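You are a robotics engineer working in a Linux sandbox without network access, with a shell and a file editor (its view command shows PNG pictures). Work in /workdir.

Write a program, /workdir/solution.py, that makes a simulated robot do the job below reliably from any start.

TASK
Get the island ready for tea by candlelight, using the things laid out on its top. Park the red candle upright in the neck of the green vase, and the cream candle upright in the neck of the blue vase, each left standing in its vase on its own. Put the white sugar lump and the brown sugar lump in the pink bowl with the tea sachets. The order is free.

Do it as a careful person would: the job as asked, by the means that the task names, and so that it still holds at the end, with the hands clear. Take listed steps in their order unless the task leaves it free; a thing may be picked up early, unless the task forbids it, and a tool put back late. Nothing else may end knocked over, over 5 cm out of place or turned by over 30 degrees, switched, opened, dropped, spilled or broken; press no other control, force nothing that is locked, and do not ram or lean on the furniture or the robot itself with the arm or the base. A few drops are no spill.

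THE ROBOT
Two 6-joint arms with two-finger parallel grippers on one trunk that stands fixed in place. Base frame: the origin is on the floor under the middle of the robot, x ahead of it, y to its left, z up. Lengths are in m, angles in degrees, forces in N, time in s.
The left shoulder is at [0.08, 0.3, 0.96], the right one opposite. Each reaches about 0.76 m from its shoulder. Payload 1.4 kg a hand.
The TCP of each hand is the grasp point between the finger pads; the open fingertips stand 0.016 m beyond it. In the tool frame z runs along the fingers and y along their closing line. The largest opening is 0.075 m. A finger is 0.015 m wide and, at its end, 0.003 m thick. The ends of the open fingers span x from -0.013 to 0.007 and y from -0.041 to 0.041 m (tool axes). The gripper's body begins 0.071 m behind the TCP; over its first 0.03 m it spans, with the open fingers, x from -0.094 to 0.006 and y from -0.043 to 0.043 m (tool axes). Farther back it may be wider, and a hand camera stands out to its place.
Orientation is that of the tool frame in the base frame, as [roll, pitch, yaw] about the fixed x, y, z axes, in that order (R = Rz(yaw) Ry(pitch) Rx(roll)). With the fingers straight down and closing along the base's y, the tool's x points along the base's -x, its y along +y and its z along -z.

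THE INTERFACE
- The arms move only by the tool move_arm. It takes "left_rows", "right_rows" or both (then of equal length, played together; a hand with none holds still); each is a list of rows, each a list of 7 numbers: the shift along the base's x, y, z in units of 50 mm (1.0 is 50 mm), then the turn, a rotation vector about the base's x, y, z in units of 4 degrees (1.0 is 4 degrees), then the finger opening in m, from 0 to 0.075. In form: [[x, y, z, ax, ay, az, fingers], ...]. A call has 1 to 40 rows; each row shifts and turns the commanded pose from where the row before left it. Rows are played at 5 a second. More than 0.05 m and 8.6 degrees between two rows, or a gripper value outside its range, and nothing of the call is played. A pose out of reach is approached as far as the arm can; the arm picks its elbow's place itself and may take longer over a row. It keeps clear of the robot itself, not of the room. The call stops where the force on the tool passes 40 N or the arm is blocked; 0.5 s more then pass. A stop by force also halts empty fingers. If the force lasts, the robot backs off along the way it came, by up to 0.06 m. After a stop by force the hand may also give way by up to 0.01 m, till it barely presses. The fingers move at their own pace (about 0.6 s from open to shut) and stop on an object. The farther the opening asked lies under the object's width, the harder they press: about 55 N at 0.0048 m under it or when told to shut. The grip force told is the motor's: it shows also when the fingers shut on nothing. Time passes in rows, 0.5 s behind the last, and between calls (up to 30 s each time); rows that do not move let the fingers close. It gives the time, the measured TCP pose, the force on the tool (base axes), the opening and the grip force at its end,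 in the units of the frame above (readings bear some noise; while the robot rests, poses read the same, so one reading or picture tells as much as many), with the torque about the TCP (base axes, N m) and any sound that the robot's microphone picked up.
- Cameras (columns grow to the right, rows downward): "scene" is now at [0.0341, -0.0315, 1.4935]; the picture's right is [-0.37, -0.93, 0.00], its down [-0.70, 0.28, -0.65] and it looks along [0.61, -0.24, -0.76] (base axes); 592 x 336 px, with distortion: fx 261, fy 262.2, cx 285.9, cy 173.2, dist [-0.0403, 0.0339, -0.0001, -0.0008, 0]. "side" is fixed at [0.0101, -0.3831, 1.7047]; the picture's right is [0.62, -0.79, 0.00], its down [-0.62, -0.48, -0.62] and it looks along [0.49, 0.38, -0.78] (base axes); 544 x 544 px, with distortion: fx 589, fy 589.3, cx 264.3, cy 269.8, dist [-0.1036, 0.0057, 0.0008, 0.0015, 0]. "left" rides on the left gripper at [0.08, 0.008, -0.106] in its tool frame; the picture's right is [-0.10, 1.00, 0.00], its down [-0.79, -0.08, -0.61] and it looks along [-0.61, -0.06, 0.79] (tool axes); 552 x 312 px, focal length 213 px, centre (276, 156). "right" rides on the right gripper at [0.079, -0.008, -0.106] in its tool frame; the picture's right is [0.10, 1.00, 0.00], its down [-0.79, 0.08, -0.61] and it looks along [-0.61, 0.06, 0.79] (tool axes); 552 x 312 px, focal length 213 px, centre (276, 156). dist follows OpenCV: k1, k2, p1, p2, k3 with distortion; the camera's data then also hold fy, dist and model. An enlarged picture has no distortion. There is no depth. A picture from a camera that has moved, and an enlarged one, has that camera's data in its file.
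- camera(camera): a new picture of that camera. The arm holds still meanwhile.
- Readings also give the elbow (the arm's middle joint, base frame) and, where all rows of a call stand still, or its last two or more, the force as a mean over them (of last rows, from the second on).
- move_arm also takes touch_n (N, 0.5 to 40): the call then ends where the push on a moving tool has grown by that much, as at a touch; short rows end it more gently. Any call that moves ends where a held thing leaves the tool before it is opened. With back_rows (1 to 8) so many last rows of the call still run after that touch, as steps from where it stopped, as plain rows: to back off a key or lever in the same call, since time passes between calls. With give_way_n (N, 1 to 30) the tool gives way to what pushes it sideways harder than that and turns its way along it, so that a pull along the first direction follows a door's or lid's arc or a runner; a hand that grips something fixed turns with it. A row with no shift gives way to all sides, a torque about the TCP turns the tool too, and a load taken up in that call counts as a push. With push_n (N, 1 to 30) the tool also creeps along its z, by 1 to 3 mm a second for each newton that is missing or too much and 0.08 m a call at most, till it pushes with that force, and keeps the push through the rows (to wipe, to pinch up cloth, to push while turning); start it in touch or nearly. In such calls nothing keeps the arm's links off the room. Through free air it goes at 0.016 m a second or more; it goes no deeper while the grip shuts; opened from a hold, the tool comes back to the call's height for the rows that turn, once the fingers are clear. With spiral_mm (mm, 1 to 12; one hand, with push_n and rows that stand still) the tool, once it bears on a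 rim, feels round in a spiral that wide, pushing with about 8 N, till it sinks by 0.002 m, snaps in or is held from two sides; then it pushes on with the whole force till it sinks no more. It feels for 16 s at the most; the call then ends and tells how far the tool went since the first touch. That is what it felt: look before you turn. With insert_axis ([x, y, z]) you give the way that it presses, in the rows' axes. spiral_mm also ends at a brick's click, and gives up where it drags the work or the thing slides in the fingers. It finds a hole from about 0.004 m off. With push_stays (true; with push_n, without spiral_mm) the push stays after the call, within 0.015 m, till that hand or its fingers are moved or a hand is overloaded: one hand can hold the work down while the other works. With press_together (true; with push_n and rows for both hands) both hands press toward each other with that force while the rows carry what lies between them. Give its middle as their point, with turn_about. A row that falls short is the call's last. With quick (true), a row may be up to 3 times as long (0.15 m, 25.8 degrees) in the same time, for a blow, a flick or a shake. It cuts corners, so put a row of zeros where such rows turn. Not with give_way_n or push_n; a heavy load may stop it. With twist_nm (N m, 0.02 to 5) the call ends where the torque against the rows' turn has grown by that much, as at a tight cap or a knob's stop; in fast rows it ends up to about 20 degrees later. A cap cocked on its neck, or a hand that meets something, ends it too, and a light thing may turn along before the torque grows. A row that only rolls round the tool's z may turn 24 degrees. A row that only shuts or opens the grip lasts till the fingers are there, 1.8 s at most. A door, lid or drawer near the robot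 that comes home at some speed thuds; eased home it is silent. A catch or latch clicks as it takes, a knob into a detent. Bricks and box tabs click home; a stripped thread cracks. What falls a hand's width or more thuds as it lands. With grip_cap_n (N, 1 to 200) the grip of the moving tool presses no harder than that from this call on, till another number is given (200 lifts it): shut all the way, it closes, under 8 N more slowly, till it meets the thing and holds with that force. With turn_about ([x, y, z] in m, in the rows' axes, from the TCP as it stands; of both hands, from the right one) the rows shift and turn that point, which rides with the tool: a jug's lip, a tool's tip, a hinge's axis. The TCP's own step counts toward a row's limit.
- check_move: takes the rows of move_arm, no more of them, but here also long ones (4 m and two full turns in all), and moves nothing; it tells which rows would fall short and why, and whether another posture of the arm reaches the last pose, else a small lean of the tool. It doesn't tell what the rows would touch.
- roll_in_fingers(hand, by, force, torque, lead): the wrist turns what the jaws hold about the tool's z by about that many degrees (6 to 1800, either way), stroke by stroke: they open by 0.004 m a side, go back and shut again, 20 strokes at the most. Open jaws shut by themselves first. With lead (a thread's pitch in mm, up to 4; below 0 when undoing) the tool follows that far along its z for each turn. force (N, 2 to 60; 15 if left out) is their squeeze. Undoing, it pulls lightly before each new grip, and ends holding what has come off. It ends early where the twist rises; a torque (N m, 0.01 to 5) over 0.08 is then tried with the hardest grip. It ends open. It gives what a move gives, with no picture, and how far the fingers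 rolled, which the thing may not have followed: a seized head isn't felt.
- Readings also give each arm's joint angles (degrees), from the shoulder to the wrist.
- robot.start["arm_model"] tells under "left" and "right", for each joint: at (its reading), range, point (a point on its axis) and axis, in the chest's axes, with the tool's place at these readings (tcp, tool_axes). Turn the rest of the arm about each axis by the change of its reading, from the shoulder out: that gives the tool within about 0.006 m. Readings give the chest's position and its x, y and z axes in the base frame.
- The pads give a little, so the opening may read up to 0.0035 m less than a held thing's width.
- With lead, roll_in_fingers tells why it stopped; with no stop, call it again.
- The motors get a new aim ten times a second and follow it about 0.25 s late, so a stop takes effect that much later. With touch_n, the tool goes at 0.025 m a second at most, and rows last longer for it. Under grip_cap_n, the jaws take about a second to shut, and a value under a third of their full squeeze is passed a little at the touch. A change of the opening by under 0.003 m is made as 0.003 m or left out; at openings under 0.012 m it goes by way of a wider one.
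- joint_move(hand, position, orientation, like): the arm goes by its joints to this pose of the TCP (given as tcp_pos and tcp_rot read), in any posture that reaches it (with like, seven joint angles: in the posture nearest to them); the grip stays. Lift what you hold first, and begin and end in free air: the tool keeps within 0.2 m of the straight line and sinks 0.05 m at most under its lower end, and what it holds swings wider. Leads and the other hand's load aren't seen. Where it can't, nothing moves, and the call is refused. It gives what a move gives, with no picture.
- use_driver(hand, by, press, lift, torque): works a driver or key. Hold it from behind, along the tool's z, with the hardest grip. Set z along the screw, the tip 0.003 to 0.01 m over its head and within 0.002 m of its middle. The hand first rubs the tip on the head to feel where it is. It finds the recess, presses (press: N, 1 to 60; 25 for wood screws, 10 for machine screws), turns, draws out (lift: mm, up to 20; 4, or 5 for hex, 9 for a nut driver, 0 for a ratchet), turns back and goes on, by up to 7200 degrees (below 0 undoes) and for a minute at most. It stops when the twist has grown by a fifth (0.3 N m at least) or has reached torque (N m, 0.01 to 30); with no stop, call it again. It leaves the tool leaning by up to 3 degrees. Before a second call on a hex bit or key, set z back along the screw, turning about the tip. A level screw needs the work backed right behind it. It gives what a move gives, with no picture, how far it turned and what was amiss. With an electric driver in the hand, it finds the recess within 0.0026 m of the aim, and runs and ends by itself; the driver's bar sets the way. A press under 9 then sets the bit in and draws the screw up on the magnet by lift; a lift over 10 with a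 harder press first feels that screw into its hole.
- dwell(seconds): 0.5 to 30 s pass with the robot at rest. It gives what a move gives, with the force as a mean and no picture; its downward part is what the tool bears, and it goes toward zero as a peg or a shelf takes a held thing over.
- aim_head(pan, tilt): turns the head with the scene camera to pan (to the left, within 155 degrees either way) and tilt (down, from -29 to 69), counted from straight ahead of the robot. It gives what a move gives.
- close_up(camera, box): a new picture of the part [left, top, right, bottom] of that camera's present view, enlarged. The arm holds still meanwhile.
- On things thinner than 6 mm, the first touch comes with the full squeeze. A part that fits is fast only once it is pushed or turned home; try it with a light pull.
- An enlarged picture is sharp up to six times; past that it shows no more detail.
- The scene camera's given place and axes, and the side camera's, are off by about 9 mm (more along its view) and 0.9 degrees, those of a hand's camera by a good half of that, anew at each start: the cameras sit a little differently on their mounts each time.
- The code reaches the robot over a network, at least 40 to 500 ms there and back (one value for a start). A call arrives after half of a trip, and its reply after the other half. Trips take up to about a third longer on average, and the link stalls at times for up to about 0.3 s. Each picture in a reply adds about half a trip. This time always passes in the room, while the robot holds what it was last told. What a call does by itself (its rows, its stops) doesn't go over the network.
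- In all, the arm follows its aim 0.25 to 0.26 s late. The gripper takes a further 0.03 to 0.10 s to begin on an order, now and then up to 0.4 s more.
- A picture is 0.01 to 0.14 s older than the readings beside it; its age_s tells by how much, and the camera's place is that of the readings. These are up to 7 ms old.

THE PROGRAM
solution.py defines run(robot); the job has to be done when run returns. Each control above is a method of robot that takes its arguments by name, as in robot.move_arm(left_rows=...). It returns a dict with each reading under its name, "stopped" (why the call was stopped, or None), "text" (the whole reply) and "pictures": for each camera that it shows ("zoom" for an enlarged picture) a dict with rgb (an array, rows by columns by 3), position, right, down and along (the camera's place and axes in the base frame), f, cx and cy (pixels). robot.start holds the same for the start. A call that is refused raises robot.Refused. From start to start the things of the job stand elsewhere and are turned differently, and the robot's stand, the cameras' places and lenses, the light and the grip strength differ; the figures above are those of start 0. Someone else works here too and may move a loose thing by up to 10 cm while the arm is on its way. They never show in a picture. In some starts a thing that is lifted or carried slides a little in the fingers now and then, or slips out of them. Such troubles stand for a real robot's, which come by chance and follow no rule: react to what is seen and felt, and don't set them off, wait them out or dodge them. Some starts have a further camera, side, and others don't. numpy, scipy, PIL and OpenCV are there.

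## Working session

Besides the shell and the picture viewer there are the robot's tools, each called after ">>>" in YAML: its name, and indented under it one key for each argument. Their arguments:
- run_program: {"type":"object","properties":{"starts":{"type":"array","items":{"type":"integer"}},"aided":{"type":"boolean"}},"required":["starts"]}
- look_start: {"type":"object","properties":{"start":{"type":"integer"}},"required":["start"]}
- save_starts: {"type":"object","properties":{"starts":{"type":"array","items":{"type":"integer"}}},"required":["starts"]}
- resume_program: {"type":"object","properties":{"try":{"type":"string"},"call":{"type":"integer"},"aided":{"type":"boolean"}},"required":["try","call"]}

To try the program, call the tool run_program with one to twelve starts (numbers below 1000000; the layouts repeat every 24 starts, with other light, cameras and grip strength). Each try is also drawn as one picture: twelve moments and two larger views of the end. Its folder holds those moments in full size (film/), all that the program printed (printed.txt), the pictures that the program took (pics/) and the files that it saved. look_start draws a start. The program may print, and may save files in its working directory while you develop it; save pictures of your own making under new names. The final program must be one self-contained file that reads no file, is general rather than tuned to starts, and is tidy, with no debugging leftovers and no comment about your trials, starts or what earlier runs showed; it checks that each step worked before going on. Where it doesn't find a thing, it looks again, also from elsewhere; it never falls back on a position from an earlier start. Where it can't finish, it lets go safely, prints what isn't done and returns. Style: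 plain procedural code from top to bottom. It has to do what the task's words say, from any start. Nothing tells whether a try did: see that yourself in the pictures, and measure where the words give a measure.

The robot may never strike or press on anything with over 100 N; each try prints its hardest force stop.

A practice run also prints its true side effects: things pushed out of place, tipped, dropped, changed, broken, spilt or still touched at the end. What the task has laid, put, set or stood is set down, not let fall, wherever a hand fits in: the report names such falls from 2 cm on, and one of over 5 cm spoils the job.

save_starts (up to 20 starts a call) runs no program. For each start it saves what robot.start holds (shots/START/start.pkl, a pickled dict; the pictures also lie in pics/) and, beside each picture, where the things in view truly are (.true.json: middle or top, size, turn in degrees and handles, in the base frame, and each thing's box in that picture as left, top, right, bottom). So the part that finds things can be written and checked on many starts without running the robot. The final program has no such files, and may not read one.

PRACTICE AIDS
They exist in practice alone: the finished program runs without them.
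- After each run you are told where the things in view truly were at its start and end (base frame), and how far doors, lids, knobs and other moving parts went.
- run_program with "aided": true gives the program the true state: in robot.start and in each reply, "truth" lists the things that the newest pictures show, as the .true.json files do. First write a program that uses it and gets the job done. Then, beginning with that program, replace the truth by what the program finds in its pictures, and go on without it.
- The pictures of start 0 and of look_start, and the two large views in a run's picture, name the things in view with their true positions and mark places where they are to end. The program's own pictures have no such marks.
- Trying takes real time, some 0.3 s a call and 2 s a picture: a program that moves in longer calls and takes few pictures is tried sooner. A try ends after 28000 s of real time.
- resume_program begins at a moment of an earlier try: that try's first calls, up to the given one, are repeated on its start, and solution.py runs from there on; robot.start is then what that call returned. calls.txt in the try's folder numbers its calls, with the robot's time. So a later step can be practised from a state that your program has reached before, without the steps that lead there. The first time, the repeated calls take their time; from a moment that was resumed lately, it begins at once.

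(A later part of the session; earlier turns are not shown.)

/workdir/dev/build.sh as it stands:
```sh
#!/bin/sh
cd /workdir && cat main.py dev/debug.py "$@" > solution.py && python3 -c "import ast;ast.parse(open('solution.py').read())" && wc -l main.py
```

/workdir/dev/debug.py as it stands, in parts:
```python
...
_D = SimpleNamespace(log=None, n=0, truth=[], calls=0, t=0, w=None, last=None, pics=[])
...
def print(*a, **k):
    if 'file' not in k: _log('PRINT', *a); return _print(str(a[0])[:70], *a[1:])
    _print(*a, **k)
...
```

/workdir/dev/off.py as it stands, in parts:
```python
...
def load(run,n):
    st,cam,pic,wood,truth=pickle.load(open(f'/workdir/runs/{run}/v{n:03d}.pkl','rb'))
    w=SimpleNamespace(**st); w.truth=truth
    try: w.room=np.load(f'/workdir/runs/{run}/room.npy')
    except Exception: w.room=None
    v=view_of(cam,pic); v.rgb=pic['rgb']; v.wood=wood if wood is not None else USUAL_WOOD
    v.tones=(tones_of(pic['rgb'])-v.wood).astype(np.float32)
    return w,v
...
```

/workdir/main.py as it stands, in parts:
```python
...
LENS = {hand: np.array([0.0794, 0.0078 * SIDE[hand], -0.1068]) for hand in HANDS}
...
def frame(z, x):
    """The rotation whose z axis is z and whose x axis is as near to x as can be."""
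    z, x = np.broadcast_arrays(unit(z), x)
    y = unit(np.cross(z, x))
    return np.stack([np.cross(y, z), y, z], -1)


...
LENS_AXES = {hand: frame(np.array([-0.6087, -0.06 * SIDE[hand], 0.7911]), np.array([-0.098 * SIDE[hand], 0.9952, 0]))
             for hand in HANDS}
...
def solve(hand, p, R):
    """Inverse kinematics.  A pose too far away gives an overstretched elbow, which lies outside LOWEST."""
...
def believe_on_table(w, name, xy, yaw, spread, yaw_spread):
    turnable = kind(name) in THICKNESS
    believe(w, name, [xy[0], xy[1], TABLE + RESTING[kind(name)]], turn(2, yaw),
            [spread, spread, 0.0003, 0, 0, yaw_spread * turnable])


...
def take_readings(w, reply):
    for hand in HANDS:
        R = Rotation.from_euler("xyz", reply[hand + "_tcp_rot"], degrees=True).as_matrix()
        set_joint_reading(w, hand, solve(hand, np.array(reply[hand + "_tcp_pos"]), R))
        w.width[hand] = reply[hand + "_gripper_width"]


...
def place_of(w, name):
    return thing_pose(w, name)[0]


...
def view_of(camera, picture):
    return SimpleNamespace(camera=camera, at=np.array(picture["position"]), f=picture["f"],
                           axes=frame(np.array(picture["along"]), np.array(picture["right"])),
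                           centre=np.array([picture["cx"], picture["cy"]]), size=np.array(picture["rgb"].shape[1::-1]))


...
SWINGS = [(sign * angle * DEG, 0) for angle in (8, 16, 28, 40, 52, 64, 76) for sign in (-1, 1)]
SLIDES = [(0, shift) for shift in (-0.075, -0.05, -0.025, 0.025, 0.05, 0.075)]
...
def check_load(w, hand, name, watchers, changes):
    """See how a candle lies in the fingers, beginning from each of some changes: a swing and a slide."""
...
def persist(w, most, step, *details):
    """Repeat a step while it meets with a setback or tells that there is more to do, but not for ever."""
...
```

```bash
cd /workdir && sed -n 1130,1450p main.py; sh dev/build.sh
```

```text
def off_square(angle):
    return (angle + np.pi / 4) % (np.pi / 2) - np.pi / 4


def between_fingers(R, v):
    """A vector without its part along the closing line of a tool that is turned as R."""
    return v - R[..., 1] * (R[..., 1] * v).sum(-1, keepdims=True)


def grips_of(name, sides, tilts, rolls, shifts):
    """Grips on a thing that lies on the table: from its sides, tilted, rolled and shifted along its x axis."""
    side, tilt, roll, shift = (a.ravel() for a in np.meshgrid(sides, tilts, rolls, shifts, indexing="ij"))
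    R = turn(2, side * DEG) @ turn(0, roll * DEG) @ turn(1, (180 - tilt) * DEG)
    p = shift[:, None] * heading(0) - R @ PADS
    lowest = (R[:, 2] @ np.array([(-0.005, 0, 0.016), (0.006, 0, 0.016)]).T).min(1)
    p[:, 2] = 0.002 - RESTING[kind(name)] - lowest + np.minimum(0.021 * abs(R[:, 2, 1]), 0.0045)
    p = between_fingers(R, p)
    cost = 0.1 * (tilt / 45) ** 2 + 0.15 * (roll / 8) ** 2 + off_square(side * DEG) ** 2
    return SimpleNamespace(pose=(p, R), side=side, tilt=tilt, shift=shift, cost=cost)


def any_grips(name):
    if kind(name) == "lump":
        return grips_of(name, np.arange(0, 360, 15), np.arange(-30, 53, 4), [-8, 0, 8], [0])
    shifts = np.linspace(-NEAR_WICK, NEAR_WICK, 7)
    grips = grips_of(name, [0, 180], np.arange(-30, 51, 5), np.arange(-24, 25, 6), shifts)
    grips.cost += 3 * abs(grips.shift)
    return grips


def one_of(grips, k):
    return grips.pose[0][k], grips.pose[1][k]


def squared(grip):
    """A grip as it is once the pads have turned the thing to face them."""
    p, R = reverse(grip)
    R = R @ turn(2, off_square(np.arctan2(R[1, 1], R[1, 0])))
    return reverse((p * [1, 0, 1], frame(R[:, 2] * [1, 0, 1], R[:, 0])))


def spread(w, name):
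    """How wide the fingers open around a thing: less where it lies close to another."""
    centres, radii = load_balls(name, *thing_pose(w, name))
    return THICKNESS[kind(name)] + np.clip((things_gap(w, centres, [name]) - radii).min() - 0.002, 0.008, 0.024)


def steep(cost):
    return cost + 4 * np.maximum(cost - 0.4, 0)


def pose_cost(w, hand, pose, width, skip):
    """The cost of a tool pose.  Nudging a thing that is still to be moved never rules a pose out."""
    q = solve(hand, *pose)
    cost = np.array(strain(w, hand, q))
    near, loose = cost < 1, GOALS.keys() - w.placed
    centres, radii = arm_balls(hand, q[near], width)
    finger = np.arange(len(radii)) < 2 * len(FINGER)
    gap = np.minimum(things_gap(w, centres, {*skip, *loose}), np.where(finger, 1, centres[..., 2] - TABLE))
    loose_gap = things_gap(w, centres, {*skip, *w.placed, *GOALS.values()})
    bump, nudge = shortfall(np.array([gap, loose_gap]) - radii, np.where(finger, 0.013, 0.025)).max(-1)
    cost += 1.0 * ~near + 0.02 * (q[..., 4:] ** 2).sum(-1)
    cost[near] = np.maximum(cost[near] + bump, 0.7 * np.tanh(nudge / 1.2))
    return cost


def above(pose, height):
    p, R = pose
    return p + height * unit(between_fingers(R, UP) - R[..., 2]), R


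def reach_cost(w, hand, name, tool):
    """The cost of coming down to a tool pose at which a thing is taken from the table or set on it."""
    width = spread(w, name)
    return np.max([pose_cost(w, hand, above(tool, height), width, [name]) for height in (0, 0.03, 0.06)], 0)


def candle_pose(w, vase, way, height):
    """A candle's pose with its foot at some height in a vase.  The way in is a bearing, a lean that
    is taken back on the way down, and the height at which it is let go."""
    bearing, lean, last = np.moveaxis(way, -1, 0)
    height = np.maximum(height, last)
    R = turn(2, bearing) @ turn(1, -np.pi / 2 - lean * ramp(height, 0.06, VASE_RIM))
    pivot = np.maximum(height, NECK)
    return place_of(w, vase) + pivot[..., None] * UP - (CANDLE_FOOT + pivot - height)[..., None] * R[..., 0], R


def leaving(pose):
    p, R = pose
    return p - 0.055 * R[..., 2] + 0.02 * UP, R


def bearing_to(w, hand, name):
    toward = place_of(w, name) - shoulder(hand)
    return np.arctan2(toward[1], toward[0])


def plan_vase(w, hand, name, grip):
    """The best way into the vase for a candle in some grip, and its cost."""
    vase, bearing = GOALS[name], bearing_to(w, hand, GOALS[name])

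    def cost(way):
        tools = [compose(candle_pose(w, vase, way, height), grip) for height in (HOVER, 0.13, 0.07, 0)]
        costs = [pose_cost(w, hand, tool, 0.02, [name]) for tool in tools]
        costs += [pose_cost(w, hand, tool, OPEN, [name]) for tool in (tools[-1], leaving(tools[-1]))]
        return np.max(costs, 0) + 0.05 * (way[:, 0] - bearing) ** 2 + 4 * way[:, 1] ** 2 + 25 * (way[:, 2] - VASE_FLOOR)

    return minimise(w, cost, [bearing - 1, 0, VASE_FLOOR], [bearing + 1, 13 * DEG, VASE_FLOOR + 0.012], 45, 4)


def bowl_pose(w, way, held_at, back=0.0):
    """The tool's pose that has a lump over a spot in the bowl, or some way back from there."""
    bearing, pitch, roll = np.moveaxis(way[..., 3:], -1, 0)
    R = turn(2, bearing) @ turn(1, np.pi / 2 + pitch) @ turn(2, roll)
    return place_of(w, "pink bowl") + way[..., :3] - R @ held_at + back * unit(UP - 0.4 * heading(bearing)), R


def plan_bowl(w, hand, held_at):
    """The best way to set a lump down in the bowl, and what the arm's poses cost.
    The two lumps are to lie side by side on the sachets, as near to the middle as the arm reaches."""
    bearing, low = bearing_to(w, hand, "pink bowl"), SACHET_TOP + 0.012
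    lumps = [other for other in w.placed if kind(other) == "lump"]
    aside = heading(bearing + np.pi / 2)[:2]

    def arm_cost(way):
        poses = [bowl_pose(w, way, held_at, back) for back in (0, 0.025, 0.05)]
        return np.max([pose_cost(w, hand, pose, RELEASE, lumps) for pose in poses], 0)

    def cost(way):
        rests = way[:, :2] + ROCKING * way[:, 5:] * aside
        total = (steep(arm_cost(way)) + (np.linalg.norm(rests, axis=1) / 0.032) ** 2
                 + 0.5 * ((way[:, 2] - low) / 0.016) ** 4 + 0.4 * way[:, 5] ** 2)
        if not lumps:
            return total + shortfall(rests @ aside, 0.014)
        apart = way[:, :2] + (place_of(w, "pink bowl") - place_of(w, lumps[0]))[:2]
        return total + shortfall(np.linalg.norm(apart, axis=1) - 0.016, 0.01)

    way = minimise(w, cost, [-0.048, -0.048, low, bearing - 0.6, 0, -0.8],
                   [0.048, 0.048, low + 0.016, bearing + 0.6, 1.2, 0.8], 300, 20)[0]
    return way, arm_cost(way[None])[0]


def final_grips(w, name):
    """For each hand that can bring a thing to its goal, the grips for that and what they cost."""
    found = {}
    for hand in HANDS:
        if kind(name) == "lump":
            grips = any_grips(name)
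            way, goal_cost = plan_bowl(w, hand, PADS)
            good = np.full(len(grips.cost), goal_cost < 1.2 * AFFORDABLE)
            grips.cost += 0.5 * goal_cost + 0.2 * off_square(grips.tilt * DEG + way[4]) ** 2
        else:
            tilts = np.arange(-10, 26, 5)
            level = grips_of(name, [0], tilts, [0], [NEAR_WICK])
            grips = grips_of(name, [0], tilts, [-8, 0, 8], [NEAR_WICK])
            goal_costs = [plan_vase(w, hand, name, one_of(level, k))[1] for k in range(len(tilts))]
            good = np.interp(grips.tilt, tilts, goal_costs) < AFFORDABLE
            grips.cost += np.interp(grips.tilt, tilts, goal_costs)
        if good.any():
            found[hand] = SimpleNamespace(pose=one_of(grips, good), cost=grips.cost[good])
    return found


def lying(name, spot):
    """The pose of a thing on the table at a spot: x, y and yaw."""
    return np.concatenate([spot[..., :2], 0 * spot[..., :1] + TABLE + RESTING[kind(name)]], -1), turn(2, spot[..., 2])


def plan_spot(w, hand, name, holds, finals):
    """The best spot to lay a thing down for one of the final grips, and its cost.
    The hand has to reach it in each of the grips that it holds the thing in meanwhile."""
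    def cost_by(spot, measure):
        p, R = lying(name, spot)
        centres, radii = load_balls(name, p, R)
        free = np.minimum(room_at(w, centres) - 0.02, things_gap(w, centres, [name])) - radii
        onward = np.full(len(spot), 10.0)
        for other, grips in finals.items():
            best = np.argsort(grips.cost)[:4]
            tools = compose((p[:, None], R[:, None]), one_of(grips, best))
            onward = np.minimum(onward, (measure(other, tools) + grips.cost[best]).min(1))
        laying = np.max([measure(hand, compose((p, R), grip)) for grip in holds], 0)
        return 1.5 * shortfall(free.min(1), 0.045) + laying + onward

    low, high = [0.25, -0.7, -1.5 * np.pi], [0.75, 0.7, 1.5 * np.pi]
    spots = w.random.uniform(low, high, (20000, 3))
    spots = spots[room_at(w, spots) > 0.03]
    rough = cost_by(spots, lambda which, tool: strain(w, which, solve(which, *tool)))
    return minimise(w, lambda spot: cost_by(spot, lambda which, tool: reach_cost(w, which, name, tool)),
                    low, high, 75, 6, [spots[np.argsort(rough)[:300]]])


def plan_pick(w, name):
    """The ways to take a thing, for its goal or else for a better spot: their cost, hand and grip."""
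    finals, pose, plans = final_grips(w, name), thing_pose(w, name), []
    for hand, grips in finals.items():
        reach = reach_cost(w, hand, name, compose(pose, grips.pose))
        k = np.argmin(steep(reach) + grips.cost)
        if reach[k] < 1.3 * AFFORDABLE:
            plans.append((steep(reach[k]) + grips.cost[k], hand, one_of(grips, k)))
    if finals and not any(plan[0] < AFFORDABLE for plan in plans):
        grips = any_grips(name)
        for hand in HANDS:
            reach = reach_cost(w, hand, name, compose(pose, grips.pose))
            halves = grips.side < 180, grips.side >= 180
            for k in {np.argmin(steep(reach) + grips.cost + 100 * half) for half in halves}:
                if reach[k] < 1.3 * AFFORDABLE:
                    onward = plan_spot(w, hand, name, [squared(one_of(grips, k))], finals)[1]
                    plans.append((steep(reach[k]) + grips.cost[k] + onward + 0.4, hand, one_of(grips, k)))
    return plans


# ---------------------------------------------------------------- handling

def settle(w, hand, target, tolerance, lever=0.03, tries=5):
    """Bring the tool to the pose that target() gives, making up for the give and the friction of the joints."""
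    w.trail.append((hand, *tool_pose(w, hand)))
    for _ in range(tries):
        (p, R), (now_p, now_R) = target(), tool_pose(w, hand)
        if np.linalg.norm(p - now_p) + lever * Rotation.from_matrix(R @ now_R.T).magnitude() < tolerance:
            return
        glide(w, hand, p, R)


def back_out(w):
    """Take a hand back along the way by which it has closed in on something."""
    while w.trail:
        glide(w, *w.trail.pop())


def held_grip(w, name):
    return reverse(own_pose(w, name))


def check_load(w, hand, name, watchers, changes):
    """See how a candle lies in the fingers, beginning from each of some changes: a swing and a slide."""
    views = [take_picture(w, camera, points_of(w, name), 25) for camera in (hand, *watchers)]
    (p, R), x, cov, fits = own_pose(w, name), w.x, w.cov, []
    for swing, slide in [(0, 0)] + changes:
        w.x, w.cov = x.copy(), cov.copy()
        believe(w, name, PADS + turn(1, swing) @ (p + slide * R[:, 0] - PADS), turn(1, swing) @ R, [0.0005] * 6, hand)
        loosen_load(w, name)
        for view in views:
            observe(w, view, [name])
        fit = sum(agreement(w, view, name, *visible_outline(w, view, name, w.x)[1:3]) for view in views)
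        fits.append((fit - 0.5 * abs(swing) - 0.15 * bool(slide), w.x, w.cov, w.turned[name]))
    w.x, w.cov, w.turned[name] = max(fits, key=lambda fit: fit[0])[1:]


def let_go(w, hand, name, width, retreat):
    """Release a thing and draw back.  Where the thing has come to rest is then still to be seen."""
    w.trail = [(hand, *retreat)]
    lose(w, name)
    w.sought.clear()
    set_fingers(w, hand, width)
    back_out(w)


def lifted(w, hand):
    """A pose over the tool's present one that keeps the hand and its load clear of the things around."""
    p, R = tool_pose(w, hand)
    places = p + 0.055 * UP + np.vstack([np.zeros(3), 0.02 * heading(np.arange(8) * np.pi / 4)])
    q = solve(hand, places, R)
    return places[np.argmin(shortfall(clearance(w, hand, q), 0.03) + strain(w, hand, q))], R


def pick(w, hand, name, grip):
    """Take a thing from the table.  A rolled grip has one finger low, so the fingers open less for it."""
    def target(height):
        return lambda: above(compose(thing_pose(w, name), grip), height)

    w.picks[name] += 1
    width = min(spread(w, name), 0.0115 / max(abs(grip[1][2, 1]), 0.1))
    set_fingers(w, hand, width)
    travel(w, hand, solve(hand, *target(0.06)()))
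    review(w)
    look(w, hand)
    for height in (0.025, 0.01, 0):
        points = np.vstack([points_of(w, name), points_of(w, hand + " fingers")])
        if not any(name in observe(w, take_picture(w, camera, points), [name])[0] for camera in (hand, "scene")):
            lose(w, name)
            raise Setback(f"the {name} is not where it was")
        if reach_cost(w, hand, name, target(0)()) > 1.7 * AFFORDABLE:
            raise Setback(f"the {name} needs another grip")
        settle(w, hand, target(height), 0.004 if height > 0.02 else 0.002)
    set_fingers(w, hand, 0.0)
    if abs(w.width[hand] - THICKNESS[kind(name)]) > 0.006:
        set_fingers(w, hand, width)
        lose(w, name)
        raise Setback(f"the fingers missed the {name}")
    p = compose(reverse(tool_pose(w, hand)), thing_pose(w, name))[0] * [1, 0, 1]
    believe(w, name, p, inverse(squared(grip)[1]), [0.002, 0.0005, 0.002, DEG, 2 * DEG, DEG], hand)
    w.trail, w.deliveries = [(hand, *lifted(w, hand))], 0
    back_out(w)
    if kind(name) == "candle":
        check_load(w, hand, name, ["scene"], SLIDES)


def flat_grip(w, name):
    """The grip in which a held thing comes to lie flat: the table swings back a candle that has swung far."""
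    p, R = held_grip(w, name)
    tilt = np.arctan2(-R[2, 0], -R[2, 2])
    flat = R @ turn(1, tilt - np.clip(tilt, -30 * DEG, 45 * DEG))
    return p + (R - flat) @ PADS, flat


def raised(name, grip, height):
    """A grip on a lying thing, raised by a height, or by more where the hand would meet the table."""
    p, R = grip
    lowest = RESTING[kind(name)] + p[2] + (HAND_CORNERS @ R[2]).min()
    return p + max(height, 0.001 - lowest) * UP, R


def set_down(w, hand, name):
    """Lay a held thing on the table, where it can be taken anew for its goal."""
    holds = [raised(name, grip(w, name), 0) for grip in (held_grip, flat_grip)]
    spot = plan_spot(w, hand, name, holds, final_grips(w, name) if GOALS[name] in w.turned else {})[0]

    def target(height, grip=flat_grip):
        return lambda: compose(lying(name, spot), raised(name, grip(w, name), height))
1586 main.py
```

>>> run_program:
  starts: [621]
  aided: true

```text
start 621: the program ran to its end; ended at 564 s after 272 calls; force stops 0; side effects: none; picture: runs/028_start621/film.png
truly, at the start (base frame, m): dinner candle middle [0.59, 0.11, 0.92], turned -135.0 degrees; dinner candle middle [0.534, 0.166, 0.92], turned -135.0 degrees; sugar lump middle [0.428, 0.207, 0.917], turned -172.0 degrees; tea bowl middle [0.759, 0.327, 0.955], turned -135.0 degrees; brown sugar lump middle [0.599, -0.004, 0.917], turned -90.0 degrees; vase middle [0.502, 0.276, 0.99], turned -135.0 degrees
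truly, at the end (base frame, m): dinner candle middle [0.706, 0.07, 1.019], turned -155.0 degrees; dinner candle middle [0.504, 0.276, 1.019], turned -128.0 degrees; sugar lump middle [0.762, 0.338, 0.975], turned -87.0 degrees; tea bowl middle [0.759, 0.327, 0.955], turned -135.0 degrees; brown sugar lump middle [0.761, 0.314, 0.972], turned -97.0 degrees
truly, parts that move: near island cupboard door turns from 0 (shut) to 100 (open) degrees: 0 at the start, 0 to 0 on the way, 0 at the end
calls 272 pics 115 t 563.2 cpu 47
```

```bash
cd /workdir && python3 - <<'EOF'
import json, numpy as np, importlib.util
spec=importlib.util.spec_from_file_location('m','main.py'); m=importlib.util.module_from_spec(spec); spec.loader.exec_module(m)
np.set_printoptions(precision=1,suppress=True)
for n in (313,322,367,412):
    d=json.load(open(f'runs/027_start621/pics/{n}_zoom.json'))
    ax=m.frame(np.array(d['along']),np.array(d['right'])); R=ax@m.LENS_AXES['left'].T
    p=np.array(d['position'])-R@m.LENS['left']
    print(n, p*1000, np.degrees(m.solve('left',p,R)))
EOF
grep -n "stand_in_vase" -A75 runs/028_start621/log.txt | grep -v "^.*   move" | cut -c1-260 | sed -n 1,110p
```

```text
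313 [447.6 108.9 980.6] [-31.8  30.5  65.9  80.6  -0.1 108.1]
322 [ 659.8   80.6 1296.2] [-20.6  32.9  47.6  -4.1  -1.9  -0.2]
367 [ 666.9   80.8 1286.5] [-20.2  33.9  48.   -5.4  -1.5  -0.4]
412 [ 673.8   76.7 1290.2] [-21.6  36.1  46.8  -9.5  -6.    1. ]
232:[c140 t287 cpu25] >> stand_in_vase left cream candle
233-[c140 t287 cpu26] route left to [-3.5 -8.5 81.4 25.6 -6.3 -0.7] clear [28.6 40.8 61.4 59.6 98.4 44.2 34.1 24.7 20.5] min 20 cpu 1.4
236-[c143 t304 cpu26] v61 scene f740 blue vase 0.91 e[-7.2 16. ]; green vase 0.95 e[ 0.2 22.6]; pink bowl 0.94 e[-8.3 25.4]; red candle 0.99 e[-1.7 18.2 -0.3] yaw2; cream candle 1.00 e[-6.2 16.7  1.3] yaw3 tilt est89.0 true91 
237-[c143 t304 cpu27] route right to [ 28.1  39.1  60.6  12.9 -61.2 -93.7] clear [ 49.4  58.7  85.1 120.5 149.6 159.6 149.5 113.5  97.5] min 49 cpu 0.0
240-[c146 t316 cpu27] v62 right f213 blue vase 0.83 e[-7.2 16.2]; cream candle 0.77 e[-6.2 17.1  2.5] yaw5 tilt est89.6 true91 
241-[c149 t316 cpu28] check_load v65 cream candle [64.4 -0.3 20.1] -> [67.7 -0.1 19.7] turn [-0.  -0.4  0.2] e[-6.3 17.3  1. ] yaw-0 tilt est89.0 true91
242-[c149 t316 cpu28]   plan_vase left [-1.3  0. ] 4 0.03
243-[c150 t316 cpu29] v66 right f396 blue vase 0.63 e[-7.2 16.2]; cream candle 0.81 e[-6.3 17.4  1.8] yaw3 tilt est89.2 true91 
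244-[c151 t316 cpu29] v67 scene f536 blue vase 0.96 e[-7.2 16.3]; green vase 0.84 e[ 0.5 23. ]; pink bowl 0.94 e[-8.2 25.9]; red candle 1.00 e[-1.5 18.5 -0.3] yaw2; cream candle 1.00 e[-6.3 17.5  1.9] yaw6 tilt est89.2 true91 
246-[c152 t323 cpu29]    glide asked [ 3.3 -1.   2.1 -0.6  6.7  0.6] miss [-0.5  2.  -1.3] dq [ 0.1 -0.2  0.4 -0.1 -0.5 -0.4] lead [ 0.3 -0.3 -0.6 -0.3  0.5 -0. ]
248-[c153 t324 cpu29]    glide asked [-0.1  0.2 -0.4  0.1  0.5  0.4] miss [-0.2  0.3 -1.4] dq [ 0.1 -0.1  0.3 -0.1  0.1 -0.1] lead [ 0.2 -0.2 -0.9 -0.3  0.4  0. ]
249-[c154 t324 cpu29] v68 right f413 blue vase 0.66 e[-7.1 16.3]; cream candle 0.80 e[-6.3 17.8  2.3] yaw-60 tilt est89.8 true90 
250-[c155 t324 cpu29] v69 scene f551 blue vase 0.94 e[-7.1 16.5]; green vase 0.82 e[ 0.6 23.2]; pink bowl 0.97 e[-8.2 26.2]; red candle 1.00 e[-1.4 18.7 -0.4] yaw2; cream candle 1.00 e[-5.9 16.8  2.3] yaw-60 tilt est89.8 true90 
252-[c156 t329 cpu29]    glide asked [ 0.  -3.7 12.5 -9.  -0.1  0.1] miss [-0.7  0.7 -0. ] dq [ 0.1  0.2 -0.6  0.9  0.1 -0.1] lead [ 0.2 -0.4 -0.2 -1.1  0.3  0.1]
253-[c157 t329 cpu29] v70 right f453 blue vase 0.63 e[-7.2 16.6]; cream candle 0.82 e[-7.1 18.4  0.7] yaw-22 tilt est89.3 true90 
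254-[c158 t329 cpu29] v71 scene f624 blue vase 0.94 e[-7.2 16.6]; green vase 0.80 e[ 0.7 23.5]; pink bowl 0.96 e[-8.2 26.5]; red candle 1.00 e[-1.3 18.9 -0.4] yaw2; cream candle 1.00 e[-6.8 17.5  0.1] yaw-11 tilt est89.3 true90 
256-[c159 t333 cpu29]    glide asked [ -0.1  -2.9  13.1 -10.8  -0.1   0.2] miss [-0.2  0.2  0.6] dq [-0.   0.  -0.2  0.3 -0.1 -0.1] lead [ 0.3 -0.5  0.  -1.3  0.3  0.3]
257-[c160 t333 cpu29] v72 right f516 blue vase 0.55 e[-7.2 16.7]; cream candle 0.88 e[-6.4 17.1  0.4] yaw-83 tilt est89.9 true90 
258-[c161 t333 cpu30] v73 scene f724 blue vase 0.92 e[-7.2 16.8]; green vase 0.84 e[ 0.8 23.8]; pink bowl 0.96 e[-8.3 26.9]; red candle 1.00 e[-1.3 19.1 -0.4] yaw2; cream candle 1.00 e[-6.3 16.8 -1.8] yaw-42 tilt est89.5 true90 
260-[c162 t337 cpu30]    glide asked [ -0.1  -0.9  13.8 -12.7   0.    0.5] miss [-1.   0.5  2.9] dq [-0.  -0.4  0.1 -0.2 -0.2  0.3] lead [ 0.3 -0.1 -0.1 -1.   0.5  0.2]
262-[c163 t339 cpu30]    glide asked [ 0.   0.4 -0.1  0.2  0.2 -0.3] miss [-1.2  0.6  0.9] dq [-0.  -0.4  0.5 -0.5 -0.2  0.2] lead [ 0.4  0.3 -0.6 -0.6  0.7 -0. ]
263-[c164 t339 cpu30] v74 right f628 blue vase 0.57 e[-7.1 17. ]; cream candle 0.87 e[-7.2 17.   2.7] yaw-14 tilt est89.5 true91 
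264-[c165 t339 cpu30] v75 scene f896 blue vase 0.92 e[-7.1 17. ]; green vase 0.68 e[ 0.9 23.9]; pink bowl 1.00 e[-8.2 27.1]; red candle 0.99 e[-1.1 19.3 -0.4] yaw2 
266-[c166 t342 cpu30]    glide asked [-0.   1.   5.9 -6.4  0.2 -0.2] miss [-0.4  0.2  2.6] dq [ 0.1 -0.3 -0.1  0.1  0.3  0.2] lead [ 0.2  0.5 -0.4 -0.6  0.3 -0.2]
269-[c168 t348 cpu30]    glide asked [  0.4 -13.5   1.3  12.4   0.5   0.2] miss [3.6 0.  2.5] dq [-0.1  0.5  0.1 -1.6 -0.2 -0.1] lead [ 0.5 -0.1 -0.4  1.3  0.8  0.1]
270-[c168 t348 cpu30] >> find cream candle
271-[c168 t348 cpu30] route left to [ 70. -15.  75.  75.   0.   0.] clear [53.2 50.2 57.  75.8 60.8 51.7 49.5 51.3 53.2] min 50 cpu 0.0
273-[c169 t353 cpu30] route right to [-70. -15.  75.  75.   0.   0.] clear [ 99.9 117.7 140.1 155.3 155.  134.4 101.6  71.4  55.1] min 53 cpu 0.0
276-[c172 t364 cpu30] v76 scene f890 blue vase 0.92 at [494.8 293.  910. ]; cream candle 1.00 e[-8.2 16.9  2.3] yaw167 tilt est89.0 true90 
277-[c172 t364 cpu30] AT GOAL cream candle True e[-8.2 16.9  2.3] yaw167 tilt est89.0 true90
278-[c172 t364 cpu30] >> fetch
279-[c173 t364 cpu30] v77 scene f740 blue vase 0.91 at [494.7 293.  910. ]; green vase 0.95 at [707.9  95.2 910. ]; pink bowl 0.95 e[-8.3 27.4]; red candle 0.99 e[-1.2 19.5 -0.4] yaw2; cream candle 1.00 e[-8.4 16.8  2.4] yaw169 tilt est88.9 true90 
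280-[c173 t364 cpu31]   plan_spot left [522.2 192. ] 221 0.28
281-[c173 t364 cpu31]   plan_spot left [514.4 197.4] -136 0.35
282-[c173 t364 cpu31]   plan_spot right [520.5 198.8] -138 0.24
283-[c173 t364 cpu31] plan_pick red candle 0.92 right [75.2 -0.   8.1] q[37. 55. 42. 43. -7. -8.] cpu 1.2
284-[c173 t364 cpu31] >> pick right red candle
286-[c174 t368 cpu31] route right to [36.5 50.9 36.7 52.9 -6.8 -8.2] clear [ 50.4  61.4  92.2 132.1 161.9 166.7 121.8  77.7  43.6] min 44 cpu 0.0
289-[c177 t378 cpu32] v78 scene f740 blue vase 0.94 e[-7.3 17. ]; green vase 0.92 e[ 0.9 24.2]; pink bowl 0.93 e[-8.3 27.4]; red candle 0.99 e[-1.2 19.5 -0.4] yaw2; cream candle 1.00 e[-8.5 16.7  2.5] yaw171 tilt est88.9 true90 
290-[c178 t378 cpu32] v79 right f213 blue vase 0.94 e[-7.3 17.2]; green vase 1.00 e[ 0.9 24.4]; pink bowl 0.93 e[-8.3 27.7]; red candle 0.99 e[-1.2 19.7 -0.4] yaw2; cream candle 0.52 e[-7.8 17.2  1.8] yaw170 tilt est88.7 true90 
291-[c179 t378 cpu32] v80 right f390 red candle 0.98 e[-1.2 19.8 -0.4] yaw2 
293-[c180 t382 cpu32]    glide asked [ 0.3  3.7 -0.2 -3.7 -0.2 -0.7] miss [-3.9 -3.6 -7.6] dq [-0.1 -0.9  2.8 -0.8 -0.3 -0.4] lead [ 0.1  2.5 -5.3  2.9 -0.  -0.3]
295-[c181 t384 cpu32]    glide asked [ 0.1  0.9 -2.8  0.8  0.3  0.4] miss [ -5.   -3.3 -17. ] dq [ 0.  -0.1  3.2 -1.  -0.1 -0.3] lead [ 0.1  2.6 -5.7  3.5  0.   0. ]
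297-[c182 t385 cpu32]    glide asked [-0.   0.1 -3.2  1.   0.1  0.3] miss [ -5.1  -3.5 -18.9] dq [ 0.1  0.5  2.3 -0.3  0.2 -0. ] lead [ 0.   2.  -4.8  2.8 -0.1  0. ]
299-[c183 t386 cpu32]    glide asked [-0.1 -0.5 -2.3  0.3 -0.2  0. ] miss [ -5.   -3.2 -18.9] dq [ 0.1  0.4  2.4 -0.4  0.2 -0. ] lead [-0.1  1.6 -4.9  2.9 -0.3  0.1]
301-[c184 t388 cpu32]    glide asked [-0.1 -0.4 -2.4  0.4 -0.2  0. ] miss [ -5.   -3.6 -18.9] dq [-0.   0.4  2.5 -0.4 -0.1 -0. ] lead [-0.   1.2 -5.   2.9 -0.1  0.1]
302-[c185 t388 cpu32] v81 right f627 red candle 0.95 e[-1.1 20.3 -0.3] yaw2 
304-[c186 t390 cpu32]    glide asked [-0.   0.4 -0.9 -2.   0.2 -0.1] miss [-4.3 -4.5 -6.6] dq [-0.1 -1.1  3.1 -0.8 -0.2 -0.1] lead [-0.   1.8 -5.6  3.2 -0.  -0. ]
306-[c187 t391 cpu32]    glide asked [ 0.1  1.1 -3.1  0.8  0.2  0.1] miss [ -4.5  -3.  -10.4] dq [ 0.  -0.5  2.6 -0.7 -0.1 -0.1] lead [-0.   2.3 -5.1  3.2  0.1  0.1]
--
384:[c234 t478 cpu41] >> stand_in_vase left red candle
385-[c234 t478 cpu42] route left to [-17.5  38.7  34.6  13.   -0.    0. ] clear [28.9 35.4 47.6 45.7 54.6 39.7 59.5 28.6 20.5] min 20 cpu 1.6
388-[c237 t495 cpu43] v99 scene f782 blue vase 0.85 e[-7.1 17.7]; green vase 0.94 e[ 1.3 25.1]; pink bowl 1.00 e[-8.2 28.4]; red candle 1.00 e[ 0.2 25.   2.4] yaw1 tilt est81.0 true98 
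389-[c237 t495 cpu43] route right to [ 13.1  45.9  36.8  35.2 -43.9 -68.5] clear [ 48.6  58.6  87.2 126.8 163.2 184.  186.2 177.7 136.6] min 49 cpu 0.0
391-[c239 t504 cpu43] v100 right f213 blue vase 0.89 e[-7.1 17.9]; green vase 0.94 e[ 1.3 25.4]; pink bowl 0.85 e[-8.3 28.7]; red candle 0.93 e[ 0.9 24.6  2.5] yaw1 tilt est81.4 true98 
392-[c242 t504 cpu45] check_load v103 red candle [63.9  0.  15.3] -> [63.3  0.1 14.7] turn [-0.   0.3 -0. ] e[ 1.1 24.4  2.6] yaw2 tilt est81.8 true98
393-[c242 t504 cpu45]   plan_vase left [-12.5   8.8] 9 0.24
394-[c243 t504 cpu45] v104 right f276 blue vase 0.80 e[-7.1 18.1]; green vase 0.93 e[ 1.4 25.7]; pink bowl 0.88 e[-8.3 29. ]; red candle 0.98 e[ 1.6 24.7  2.5] yaw2 tilt est81.8 true98 
395-[c244 t504 cpu45] v105 scene f576 blue vase 1.00 e[-7.1 18.1]; green vase 0.95 e[ 1.4 25.6]; pink bowl 1.00 e[-8.3 29. ]; red candle 1.00 e[ 1.6 24.7  3.5] yaw3 tilt est81.8 true98 
397-[c245 t511 cpu45]    glide asked [-1.3 -2.8  8.9 -6.7 -7.  -0.1] miss [  6.1   3.  -13.6] dq [ 0.5  0.9  0.5  0.   0.1 -0.3] lead [ 0.  -0.5 -1.3 -0.4 -0.2 -0.1]
399-[c246 t513 cpu45]    glide asked [-0.5 -0.9 -0.5 -0.  -0.1  0.3] miss [ 2.4 -0.  -5.4] dq [ 0.1  0.5 -0.1  0.2 -0.  -0.1] lead [-0.  -1.  -1.2 -0.6 -0.1 -0. ]
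401-[c247 t515 cpu45]    glide asked [-0.1 -0.5  0.1 -0.2  0.   0.1] miss [-1.1  0.8  2.7] dq [ 0.  -0.2 -0.   0.  -0.1 -0.1] lead [-0.  -0.7 -1.2 -0.6 -0.1  0.1]
402-[c248 t515 cpu45] v106 right f284 blue vase 0.78 e[-7.2 18.2]; green vase 0.95 e[ 1.5 25.9]; pink bowl 0.74 e[-8.3 29.3]; red candle 0.97 e[ 0.9 24.8  2.9] yaw2 tilt est80.4 true99 
403-[c249 t515 cpu45] v107 scene f592 green vase 0.93 e[ 1.4 25.9]; red candle 1.00 e[ 1.1 25.2  2.9] yaw3 tilt est80.5 true99 
405-[c250 t519 cpu45]    glide asked [-0.  -0.6  7.2 -3.6  0.2 -0.5] miss [-1.2  0.2 10.3] dq [-0.1 -0.1 -0.9 -0.3 -0.3  0.4] lead [ 0.1 -0.6 -0.3 -0.3  0.2 -0.4]
407-[c251 t520 cpu45]    glide asked [ 0.1  0.1  0.9  0.3  0.3 -0.4] miss [-0.8 -0.6  1.1] dq [-0.  -0.2  0.3 -0.2  0.1 -0.2] lead [ 0.2 -0.4 -0.6 -0.1  0.2 -0.2]
408-[c252 t520 cpu45] v108 right f311 blue vase 0.77 e[-7.2 18.4]; green vase 0.95 e[ 1.6 26.2]; pink bowl 0.82 e[-8.3 29.6]; red candle 0.99 e[ 1.8 27.5  2.4] yaw2 tilt est83.7 true96 
409-[c253 t520 cpu45] v109 scene f665 green vase 0.93 e[ 1.6 26.2]; red candle 1.00 e[ 1.6 26.2  2.3] yaw2 tilt est83.7 true96 
411-[c254 t524 cpu45]    glide asked [ 0.3  2.5  2.6 -1.4  0.2 -0.2] miss [-5.1  0.7 12. ] dq [-0.1 -1.2  0.   0.4 -0.2 -0. ] lead [ 0.3  0.8 -0.6 -0.4  0.3 -0.2]
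413-[c255 t525 cpu45]    glide asked [ 0.1  1.2 -0.  -0.4  0.2  0. ] miss [ 0.3 -0.6 -5.9] dq [-0.1  0.2  0.4  0.1 -0.2 -0.2] lead [ 0.4  0.6 -1.  -0.5  0.6  0. ]
415-[c256 t527 cpu45]    glide asked [ 0.1 -0.2 -0.4 -0.1  0.2  0.2] miss [ 0.3 -1.2 -0.4] dq [-0.1  0.3 -0.5  0.4  0.1 -0.1] lead [ 0.5  0.3 -0.5 -1.   0.5  0.1]
416-[c257 t527 cpu45] v110 right f356 blue vase 0.68 e[-7.2 18.4]; green vase 0.93 e[ 1.6 26.3]; pink bowl 0.81 e[-8.2 29.8]; red candle 1.00 e[ 2.3 28.1  1.7] yaw4 tilt est87.6 true92 
417-[c258 t527 cpu46] v111 scene f761 green vase 0.93 e[ 1.6 26.3] 
419-[c259 t530 cpu46]    glide asked [ 0.2  0.6 10.2 -8.4  0.1 -0.1] miss [-0.   0.   6.1] dq [-0.  -0.2 -0.2 -0.5 -0.1  0. ] lead [ 0.5  0.5 -0.3 -0.5  0.6  0.1]
421-[c260 t532 cpu46]    glide asked [ 0.   0.2  0.2  0.5  0.1 -0. ] miss [0.6 1.1 1. ] dq [ 0.1 -0.1  0.2 -0.5 -0.1  0.1] lead [ 0.4  0.5 -0.5  0.1  0.6 -0. ]
422-[c261 t532 cpu46] v112 right f424 green vase 0.96 e[ 1.6 26.3]; pink bowl 0.77 e[-8.2 29.8]; red candle 1.00 e[ 2.6 30.   1. ] yaw-1 tilt est89.6 true90 
423-[c262 t532 cpu46] v113 scene f924 green vase 0.99 e[ 1.6 26.4]; pink bowl 0.91 e[-8.2 29.8] 
425-[c263 t535 cpu46]    glide asked [-0.2 -0.1  4.5 -4.   0.1 -0.1] miss [ 0.2  0.3 -2.8] dq [ 0.1  0.3 -0.5  1.   0.1  0.1] lead [ 0.4  0.2 -0.  -0.9  0.5 -0.1]
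427-[c264 t536 cpu46]    glide asked [-0.1 -0.3  0.5 -1.  -0.1 -0.1] miss [ 0.1  0.7 -3.9] dq [0.1 0.2 0.1 0.3 0.2 0. ] lead [ 0.3  0.1 -0.2 -1.2  0.3 -0.1]
429-[c265 t538 cpu46]    glide asked [-0.1 -0.2 -0.1 -0.3 -0.2 -0. ] miss [ 0.5  0.4 -2.9] dq [0.1 0.2 0.  0.1 0.1 0.1] lead [ 0.2 -0.1 -0.2 -1.3  0.2 -0.2]
432-[c267 t543 cpu46]    glide asked [ -0.7 -13.7  15.3  -0.6  -0.7  -0.1] miss [ 3.6  0.6 -2.4] dq [ 0.3  0.7 -0.4 -0.5  0.6  0. ] lead [-0.1 -1.   0.2  0.2 -0.4 -0.2]
433-[c267 t543 cpu46] >> find red candle
434-[c267 t543 cpu47] route left to [ 70. -15.  75.  75.   0.   0.] clear [ 43.5  77.4  46.4  82.1 120.9 123.1 106.2  70.7  53.5] min 43 cpu 1.3
437-[c269 t554 cpu47] route right to [-70. -15.  75.  75.   0.   0.] clear [147.2 169.2 177.6 180.7 169.  140.8 104.1  72.2  55.1] min 53 cpu 0.0
439-[c271 t563 cpu47] v114 scene f912 green vase 0.91 at [708.5  97.5 909.9]; red candle 0.98 e[ 2.6 26.6  1.4] yaw139 tilt est89.5 true90 
440-[c271 t563 cpu47] AT GOAL red candle True e[ 2.6 26.6  1.4] yaw139 tilt est89.5 true90
441-[c271 t563 cpu47] >> fetch
442-[c272 t563 cpu47] v115 scene f730 blue vase 0.90 at [494.6 294.5 910.1]; green vase 0.92 at [708.6  97.5 909.9]; pink bowl 0.95 e[-8.2 30. ]; red candle 1.00 e[ 2.5 26.6  1.2] yaw147 tilt est89.3 true90; cream candle 1.00 e[-8.  18.4  1.9] yaw170 tilt est8
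443-[c272 t563 cpu47] >> clear_hand left
444-[c272 t563 cpu47] >> clear_hand right
445-[c272 t563 cpu47] scene mount [ 0.  -8.  -0.   0.5 -1.9 -0.6] +- [1.1 0.9 0.6 0.1 0.1 0.1]
446-[c272 t563 cpu47] left mount [ 6.1  0.9  9.7 -0.4  0.3  0.8] +- [0.4 0.5 0.4 0.2 0.2 0.1]
447-[c272 t563 cpu47] left offset [2.7 0.3 0.4 2.8 1.1 1.2] +- [0.2 0.2 0.3 0.3 0.2 0.2]
448-[c272 t563 cpu47] right mount [ 1.8  1.4  8.2 -0.2  0.5  0.2] +- [0.4 0.5 0.4 0.1 0.2 0.2]
449-[c272 t563 cpu47] right offset [ 1.9 -0.2 -0.2 -1.9  0.5  2.6] +- [0.2 0.3 0.5 0.4 0.2 0.3]
```

```bash
cd /workdir && diff <(awk '{print $1,$4}' runs/027_start621/calls.txt) <(awk '{print $1,$4}' runs/028_start621/calls.txt) | head -8; head -30 runs/027_start621/calls.txt | tr '\n' ';'; echo; head -30 runs/028_start621/calls.txt | tr '\n' ';'; cat dev/tail_resume.py; cat dev/drift.py
```

```text
55,56c55,56
< 55 close_up
< 56 move_arm
---
> 55 move_arm
> 56 close_up
58c58
< 58 close_up
1 5.7 s move_arm;2 11.2 s move_arm;3 16.2 s move_arm;4 23.8 s move_arm;5 25.4 s aim_head;6 25.6 s camera;7 25.9 s close_up;8 26.3 s close_up;9 26.6 s close_up;10 26.9 s close_up;11 28.5 s aim_head;12 28.7 s camera;13 29.0 s close_up;14 29.4 s close_up;15 29.7 s close_up;16 30.4 s close_up;17 30.7 s close_up;18 31.0 s close_up;19 31.4 s close_up;20 31.7 s close_up;21 32.1 s close_up;22 32.5 s close_up;23 32.8 s close_up;24 33.1 s close_up;25 37.8 s move_arm;26 39.9 s move_arm;27 40.1 s close_up;28 42.2 s move_arm;29 42.4 s close_up;30 44.5 s move_arm;
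1 5.7 s move_arm;2 11.2 s move_arm;3 16.1 s move_arm;4 23.6 s move_arm;5 25.2 s aim_head;6 25.4 s camera;7 25.8 s close_up;8 26.1 s close_up;9 26.4 s close_up;10 26.7 s close_up;11 28.3 s aim_head;12 28.5 s camera;13 28.8 s close_up;14 29.1 s close_up;15 29.5 s close_up;16 30.2 s close_up;17 30.5 s close_up;18 30.8 s close_up;19 31.2 s close_up;20 31.5 s close_up;21 31.9 s close_up;22 32.3 s close_up;23 32.7 s close_up;24 33.0 s close_up;25 40.6 s move_arm;26 42.5 s move_arm;27 42.7 s close_up;28 44.7 s move_arm;29 44.9 s close_up;30 47.0 s move_arm;
def _resumed(robot):
    st = _pickle.load(open('/workdir/runs/016_start125/v075.pkl', 'rb'))[0]
    w = _D.w = SimpleNamespace(**st); w.robot = robot; w.room = np.load('/workdir/runs/016_start125/room.npy')
    robot.start = dict(robot.start); robot.start['pictures'] = {c: robot.camera(camera=c)['pictures'][c] for c in ('left', 'right', 'scene')}
    w.head = view_of('scene', robot.start['pictures']['scene'])
    take_readings(w, robot.dwell(seconds=0.5))
    for _ in range(4): persist(w, 1, advance)
_run = _resumed
from off import *
import glob,re
def insertions(pattern='0(15|16|19|20|25)_'):
    for f in sorted(glob.glob('/workdir/runs/0*/log.txt')):
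        run=f.split('/')[-2]
        if not re.match(pattern,run): continue
        cur=None
        for l in open(f):
            m=re.search(r'>> (\w+) ?(\w+)? ?(.*)',l)
            if m:
                if cur and len(cur['views'])==10: yield cur
                cur=dict(run=run,hand=m.group(2),name=m.group(3).strip(),views=[],load=None) if m.group(1)=='stand_in_vase' else None
            elif cur:
                m=re.search(r'check_load v(\d+)',l)
                if m: cur['load']=int(m.group(1))
                m=re.search(r'\] v(\d+) ',l)
                if m and cur['load']: cur['views'].append(int(m.group(1)))
def foot(w,name):
    p,R=thing_pose(w,name); return p+CANDLE_FOOT*R[:,0]
if __name__=='__main__':
    rows=[]
    for c in insertions():
        ws=[load(c['run'],n)[0] for n in c['views']]; name=c['name']; ds=[]
        for w in ws:
            a=foot(w,name)-place_of(w,GOALS[name]); r=w.read; w0=SimpleNamespace(**vars(ws[0])); w0.read=r
            ds.append(np.linalg.norm((a-(foot(w0,name)-place_of(w0,GOALS[name])))[:2])*1000)
        rows.append((max(ds),c['run'],name,np.round(ds).astype(int)))
    for col in('red','cream'):
        d=np.array([r[0] for r in rows if r[2].startswith(col)]); print(col,len(d),np.percentile(d,[50,75,90,100]).round(1))
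    for r in sorted(rows,key=lambda r:-r[0])[:14]: print(*r[1:])
```

```bash
cd /workdir && sed -n 355,386p runs/028_start621/log.txt | grep -v "   move" | cut -c1-220; cat > dev/tail_621.py <<'EOF'
def _resumed(robot):
    st = _pickle.load(open('/workdir/runs/028_start621/v098.pkl', 'rb'))[0]
    w = _D.w = SimpleNamespace(**st); w.robot = robot; w.room = np.load('/workdir/runs/028_start621/room.npy')
    robot.start = dict(robot.start); robot.start['pictures'] = {c: robot.camera(camera=c)['pictures'][c] for c in ('left', 'right', 'scene')}
    w.head = view_of('scene', robot.start['pictures']['scene'])
    take_readings(w, robot.dwell(seconds=0.5)); w.aim = dict(w.read); w.trail = []
    believe_on_table(w, 'blue vase', place_of(w, 'blue vase'), 0, 0.005, 0)
    check_load(w, 'left', 'red candle', ['scene'], SWINGS[:4] + SLIDES)
    for _ in range(2): persist(w, 1, advance)
_run = _resumed
EOF
sh dev/build.sh dev/tail_621.py
```

```text
[c216 t434 cpu37] v91 scene f655 blue vase 0.82 e[-7.3 17.9]; green vase 1.00 e[ 1.1 25.4]; pink bowl 0.95 e[-8.4 28.7]; red candle 0.95 e[-4.2 18.7  0. ] yaw3; cream candle 1.00 e[-7.8 17.8  1.7] yaw170 tilt est88.6 tru
[c216 t434 cpu37] plan_pick red candle 0.23 left [67.9  0.   8.4] q[-27.  31.  78.  69.  -5. 111.] cpu 0.5
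[c216 t434 cpu39] route right to [-70. -15.  75.  75.   0.   0.] clear [ 16.8  62.   99.4 128.2 142.3 122.5  84.4  61.   53.5] min 17 cpu 1.4
[c218 t448 cpu39] >> pick left red candle
[c219 t449 cpu40] route left to [-27.1  30.8  64.3  83.1  -4.7 110.3] clear [ 50.9  61.3  88.9 115.3 101.2  60.1  45.3  40.   47.1] min 37 cpu 1.4
[c222 t462 cpu40] v92 scene f655 blue vase 1.00 e[-7.3 17.9]; green vase 1.00 e[ 1.2 25.4]; pink bowl 0.93 e[-8.4 28.7]; red candle 1.00 e[-4.2 19.   0. ] yaw3 
[c223 t462 cpu40] v93 left f213 red candle 1.00 e[-4.2 18.9  0.1] yaw3 
[c224 t462 cpu40] v94 left f310 red candle 1.00 e[-4.2 18.8  0.1] yaw3 
[c225 t467 cpu40]    glide asked [ 0.2 -0.4  8.9 -8.  -0.3  0.8] miss [-2.4 -1.2 -3.2] dq [-0.2  0.2  0.3  0.1  0.1 -0.2] lead [ 0.3  0.3 -0.3  0.2 -0.3  0.6]
[c226 t468 cpu40]    glide asked [ 0.2 -0.2 -0.3 -0.1 -0.1  0.2] miss [-1.9 -0.1 -3.1] dq [-0.1  0.3  0.1  0.3  0.1 -0.2] lead [ 0.4 -0.  -0.4 -0.1 -0.4  0.7]
[c227 t468 cpu40] v95 left f310 red candle 1.00 e[-4.2 18.8  0.1] yaw3 
[c228 t471 cpu40]    glide asked [ 0.3 -0.6  3.2 -3.6 -0.2  0.1] miss [ 1.4 -0.9 -0.7] dq [-0.   0.3 -0.3 -0.  -0.1  0.3] lead [ 0.4 -0.5  0.1 -0.2 -0.4  0.5]
[c229 t471 cpu40] v96 left f310 red candle 0.99 e[-4.2 18.8  0.1] yaw3 
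[c230 t473 cpu40]    glide asked [ 0.1 -0.4  2.7 -2.4  0.  -0.2] miss [ 0.3  0.3 -1.7] dq [ 0.1  0.1  0.3 -0.3 -0.1  0.4] lead [ 0.4 -0.8  0.2 -0.2 -0.3  0.1]
[c232 t478 cpu40]    glide asked [  0.    0.1 -12.7  12.6   0.    0. ] miss [-2.1  1.3 -1.3] dq [ 0.  -0.6  1.2 -0.5 -0.   0. ] lead [ 0.3 -0.2 -1.3  0.5 -0.3  0.1]
[c234 t478 cpu41] check_load v98 red candle [66.3  0.  12.3] -> [65.8  0.1 13.3] turn [-0.  -0.4 -0. ] e[-4.  17.5  0. ] yaw2 tilt est0.5 true0
[c234 t478 cpu41] >> deliver left red candle
[c234 t478 cpu41]   plan_vase left [-17.5   9.2] 6 0.19
[c234 t478 cpu41] >> stand_in_vase left red candle
[c234 t478 cpu42] route left to [-17.5  38.7  34.6  13.   -0.    0. ] clear [28.9 35.4 47.6 45.7 54.6 39.7 59.5 28.6 20.5] min 20 cpu 1.6
1586 main.py
```

>>> resume_program:
  try: "027_start621"
  call: 274
  aided: true

```text
start 621: the program ran to its end; ended at 636 s after 50 calls; force stops 0; side effects: none; picture: runs/029_start621/film.png
truly, at the start (base frame, m): dinner candle middle [0.59, 0.11, 0.92], turned -135.0 degrees; dinner candle middle [0.534, 0.166, 0.92], turned -135.0 degrees; sugar lump middle [0.428, 0.207, 0.917], turned -172.0 degrees; tea bowl middle [0.759, 0.327, 0.955], turned -135.0 degrees; brown sugar lump middle [0.599, -0.004, 0.917], turned -90.0 degrees; vase middle [0.502, 0.276, 0.99], turned -135.0 degrees
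truly, at the end (base frame, m): dinner candle middle [0.706, 0.072, 1.019], turned -70.0 degrees; dinner candle middle [0.508, 0.271, 1.019], turned 1.0 degrees; sugar lump middle [0.759, 0.336, 0.975], turned -95.0 degrees; tea bowl middle [0.759, 0.327, 0.955], turned -135.0 degrees; brown sugar lump middle [0.762, 0.318, 0.972], turned -101.0 degrees
truly, parts that move: near island cupboard door turns from 0 (shut) to 100 (open) degrees: 0 at the start, 0 to 0 on the way, 0 at the end
calls 50 pics 19 t 634.9 cpu 9
```

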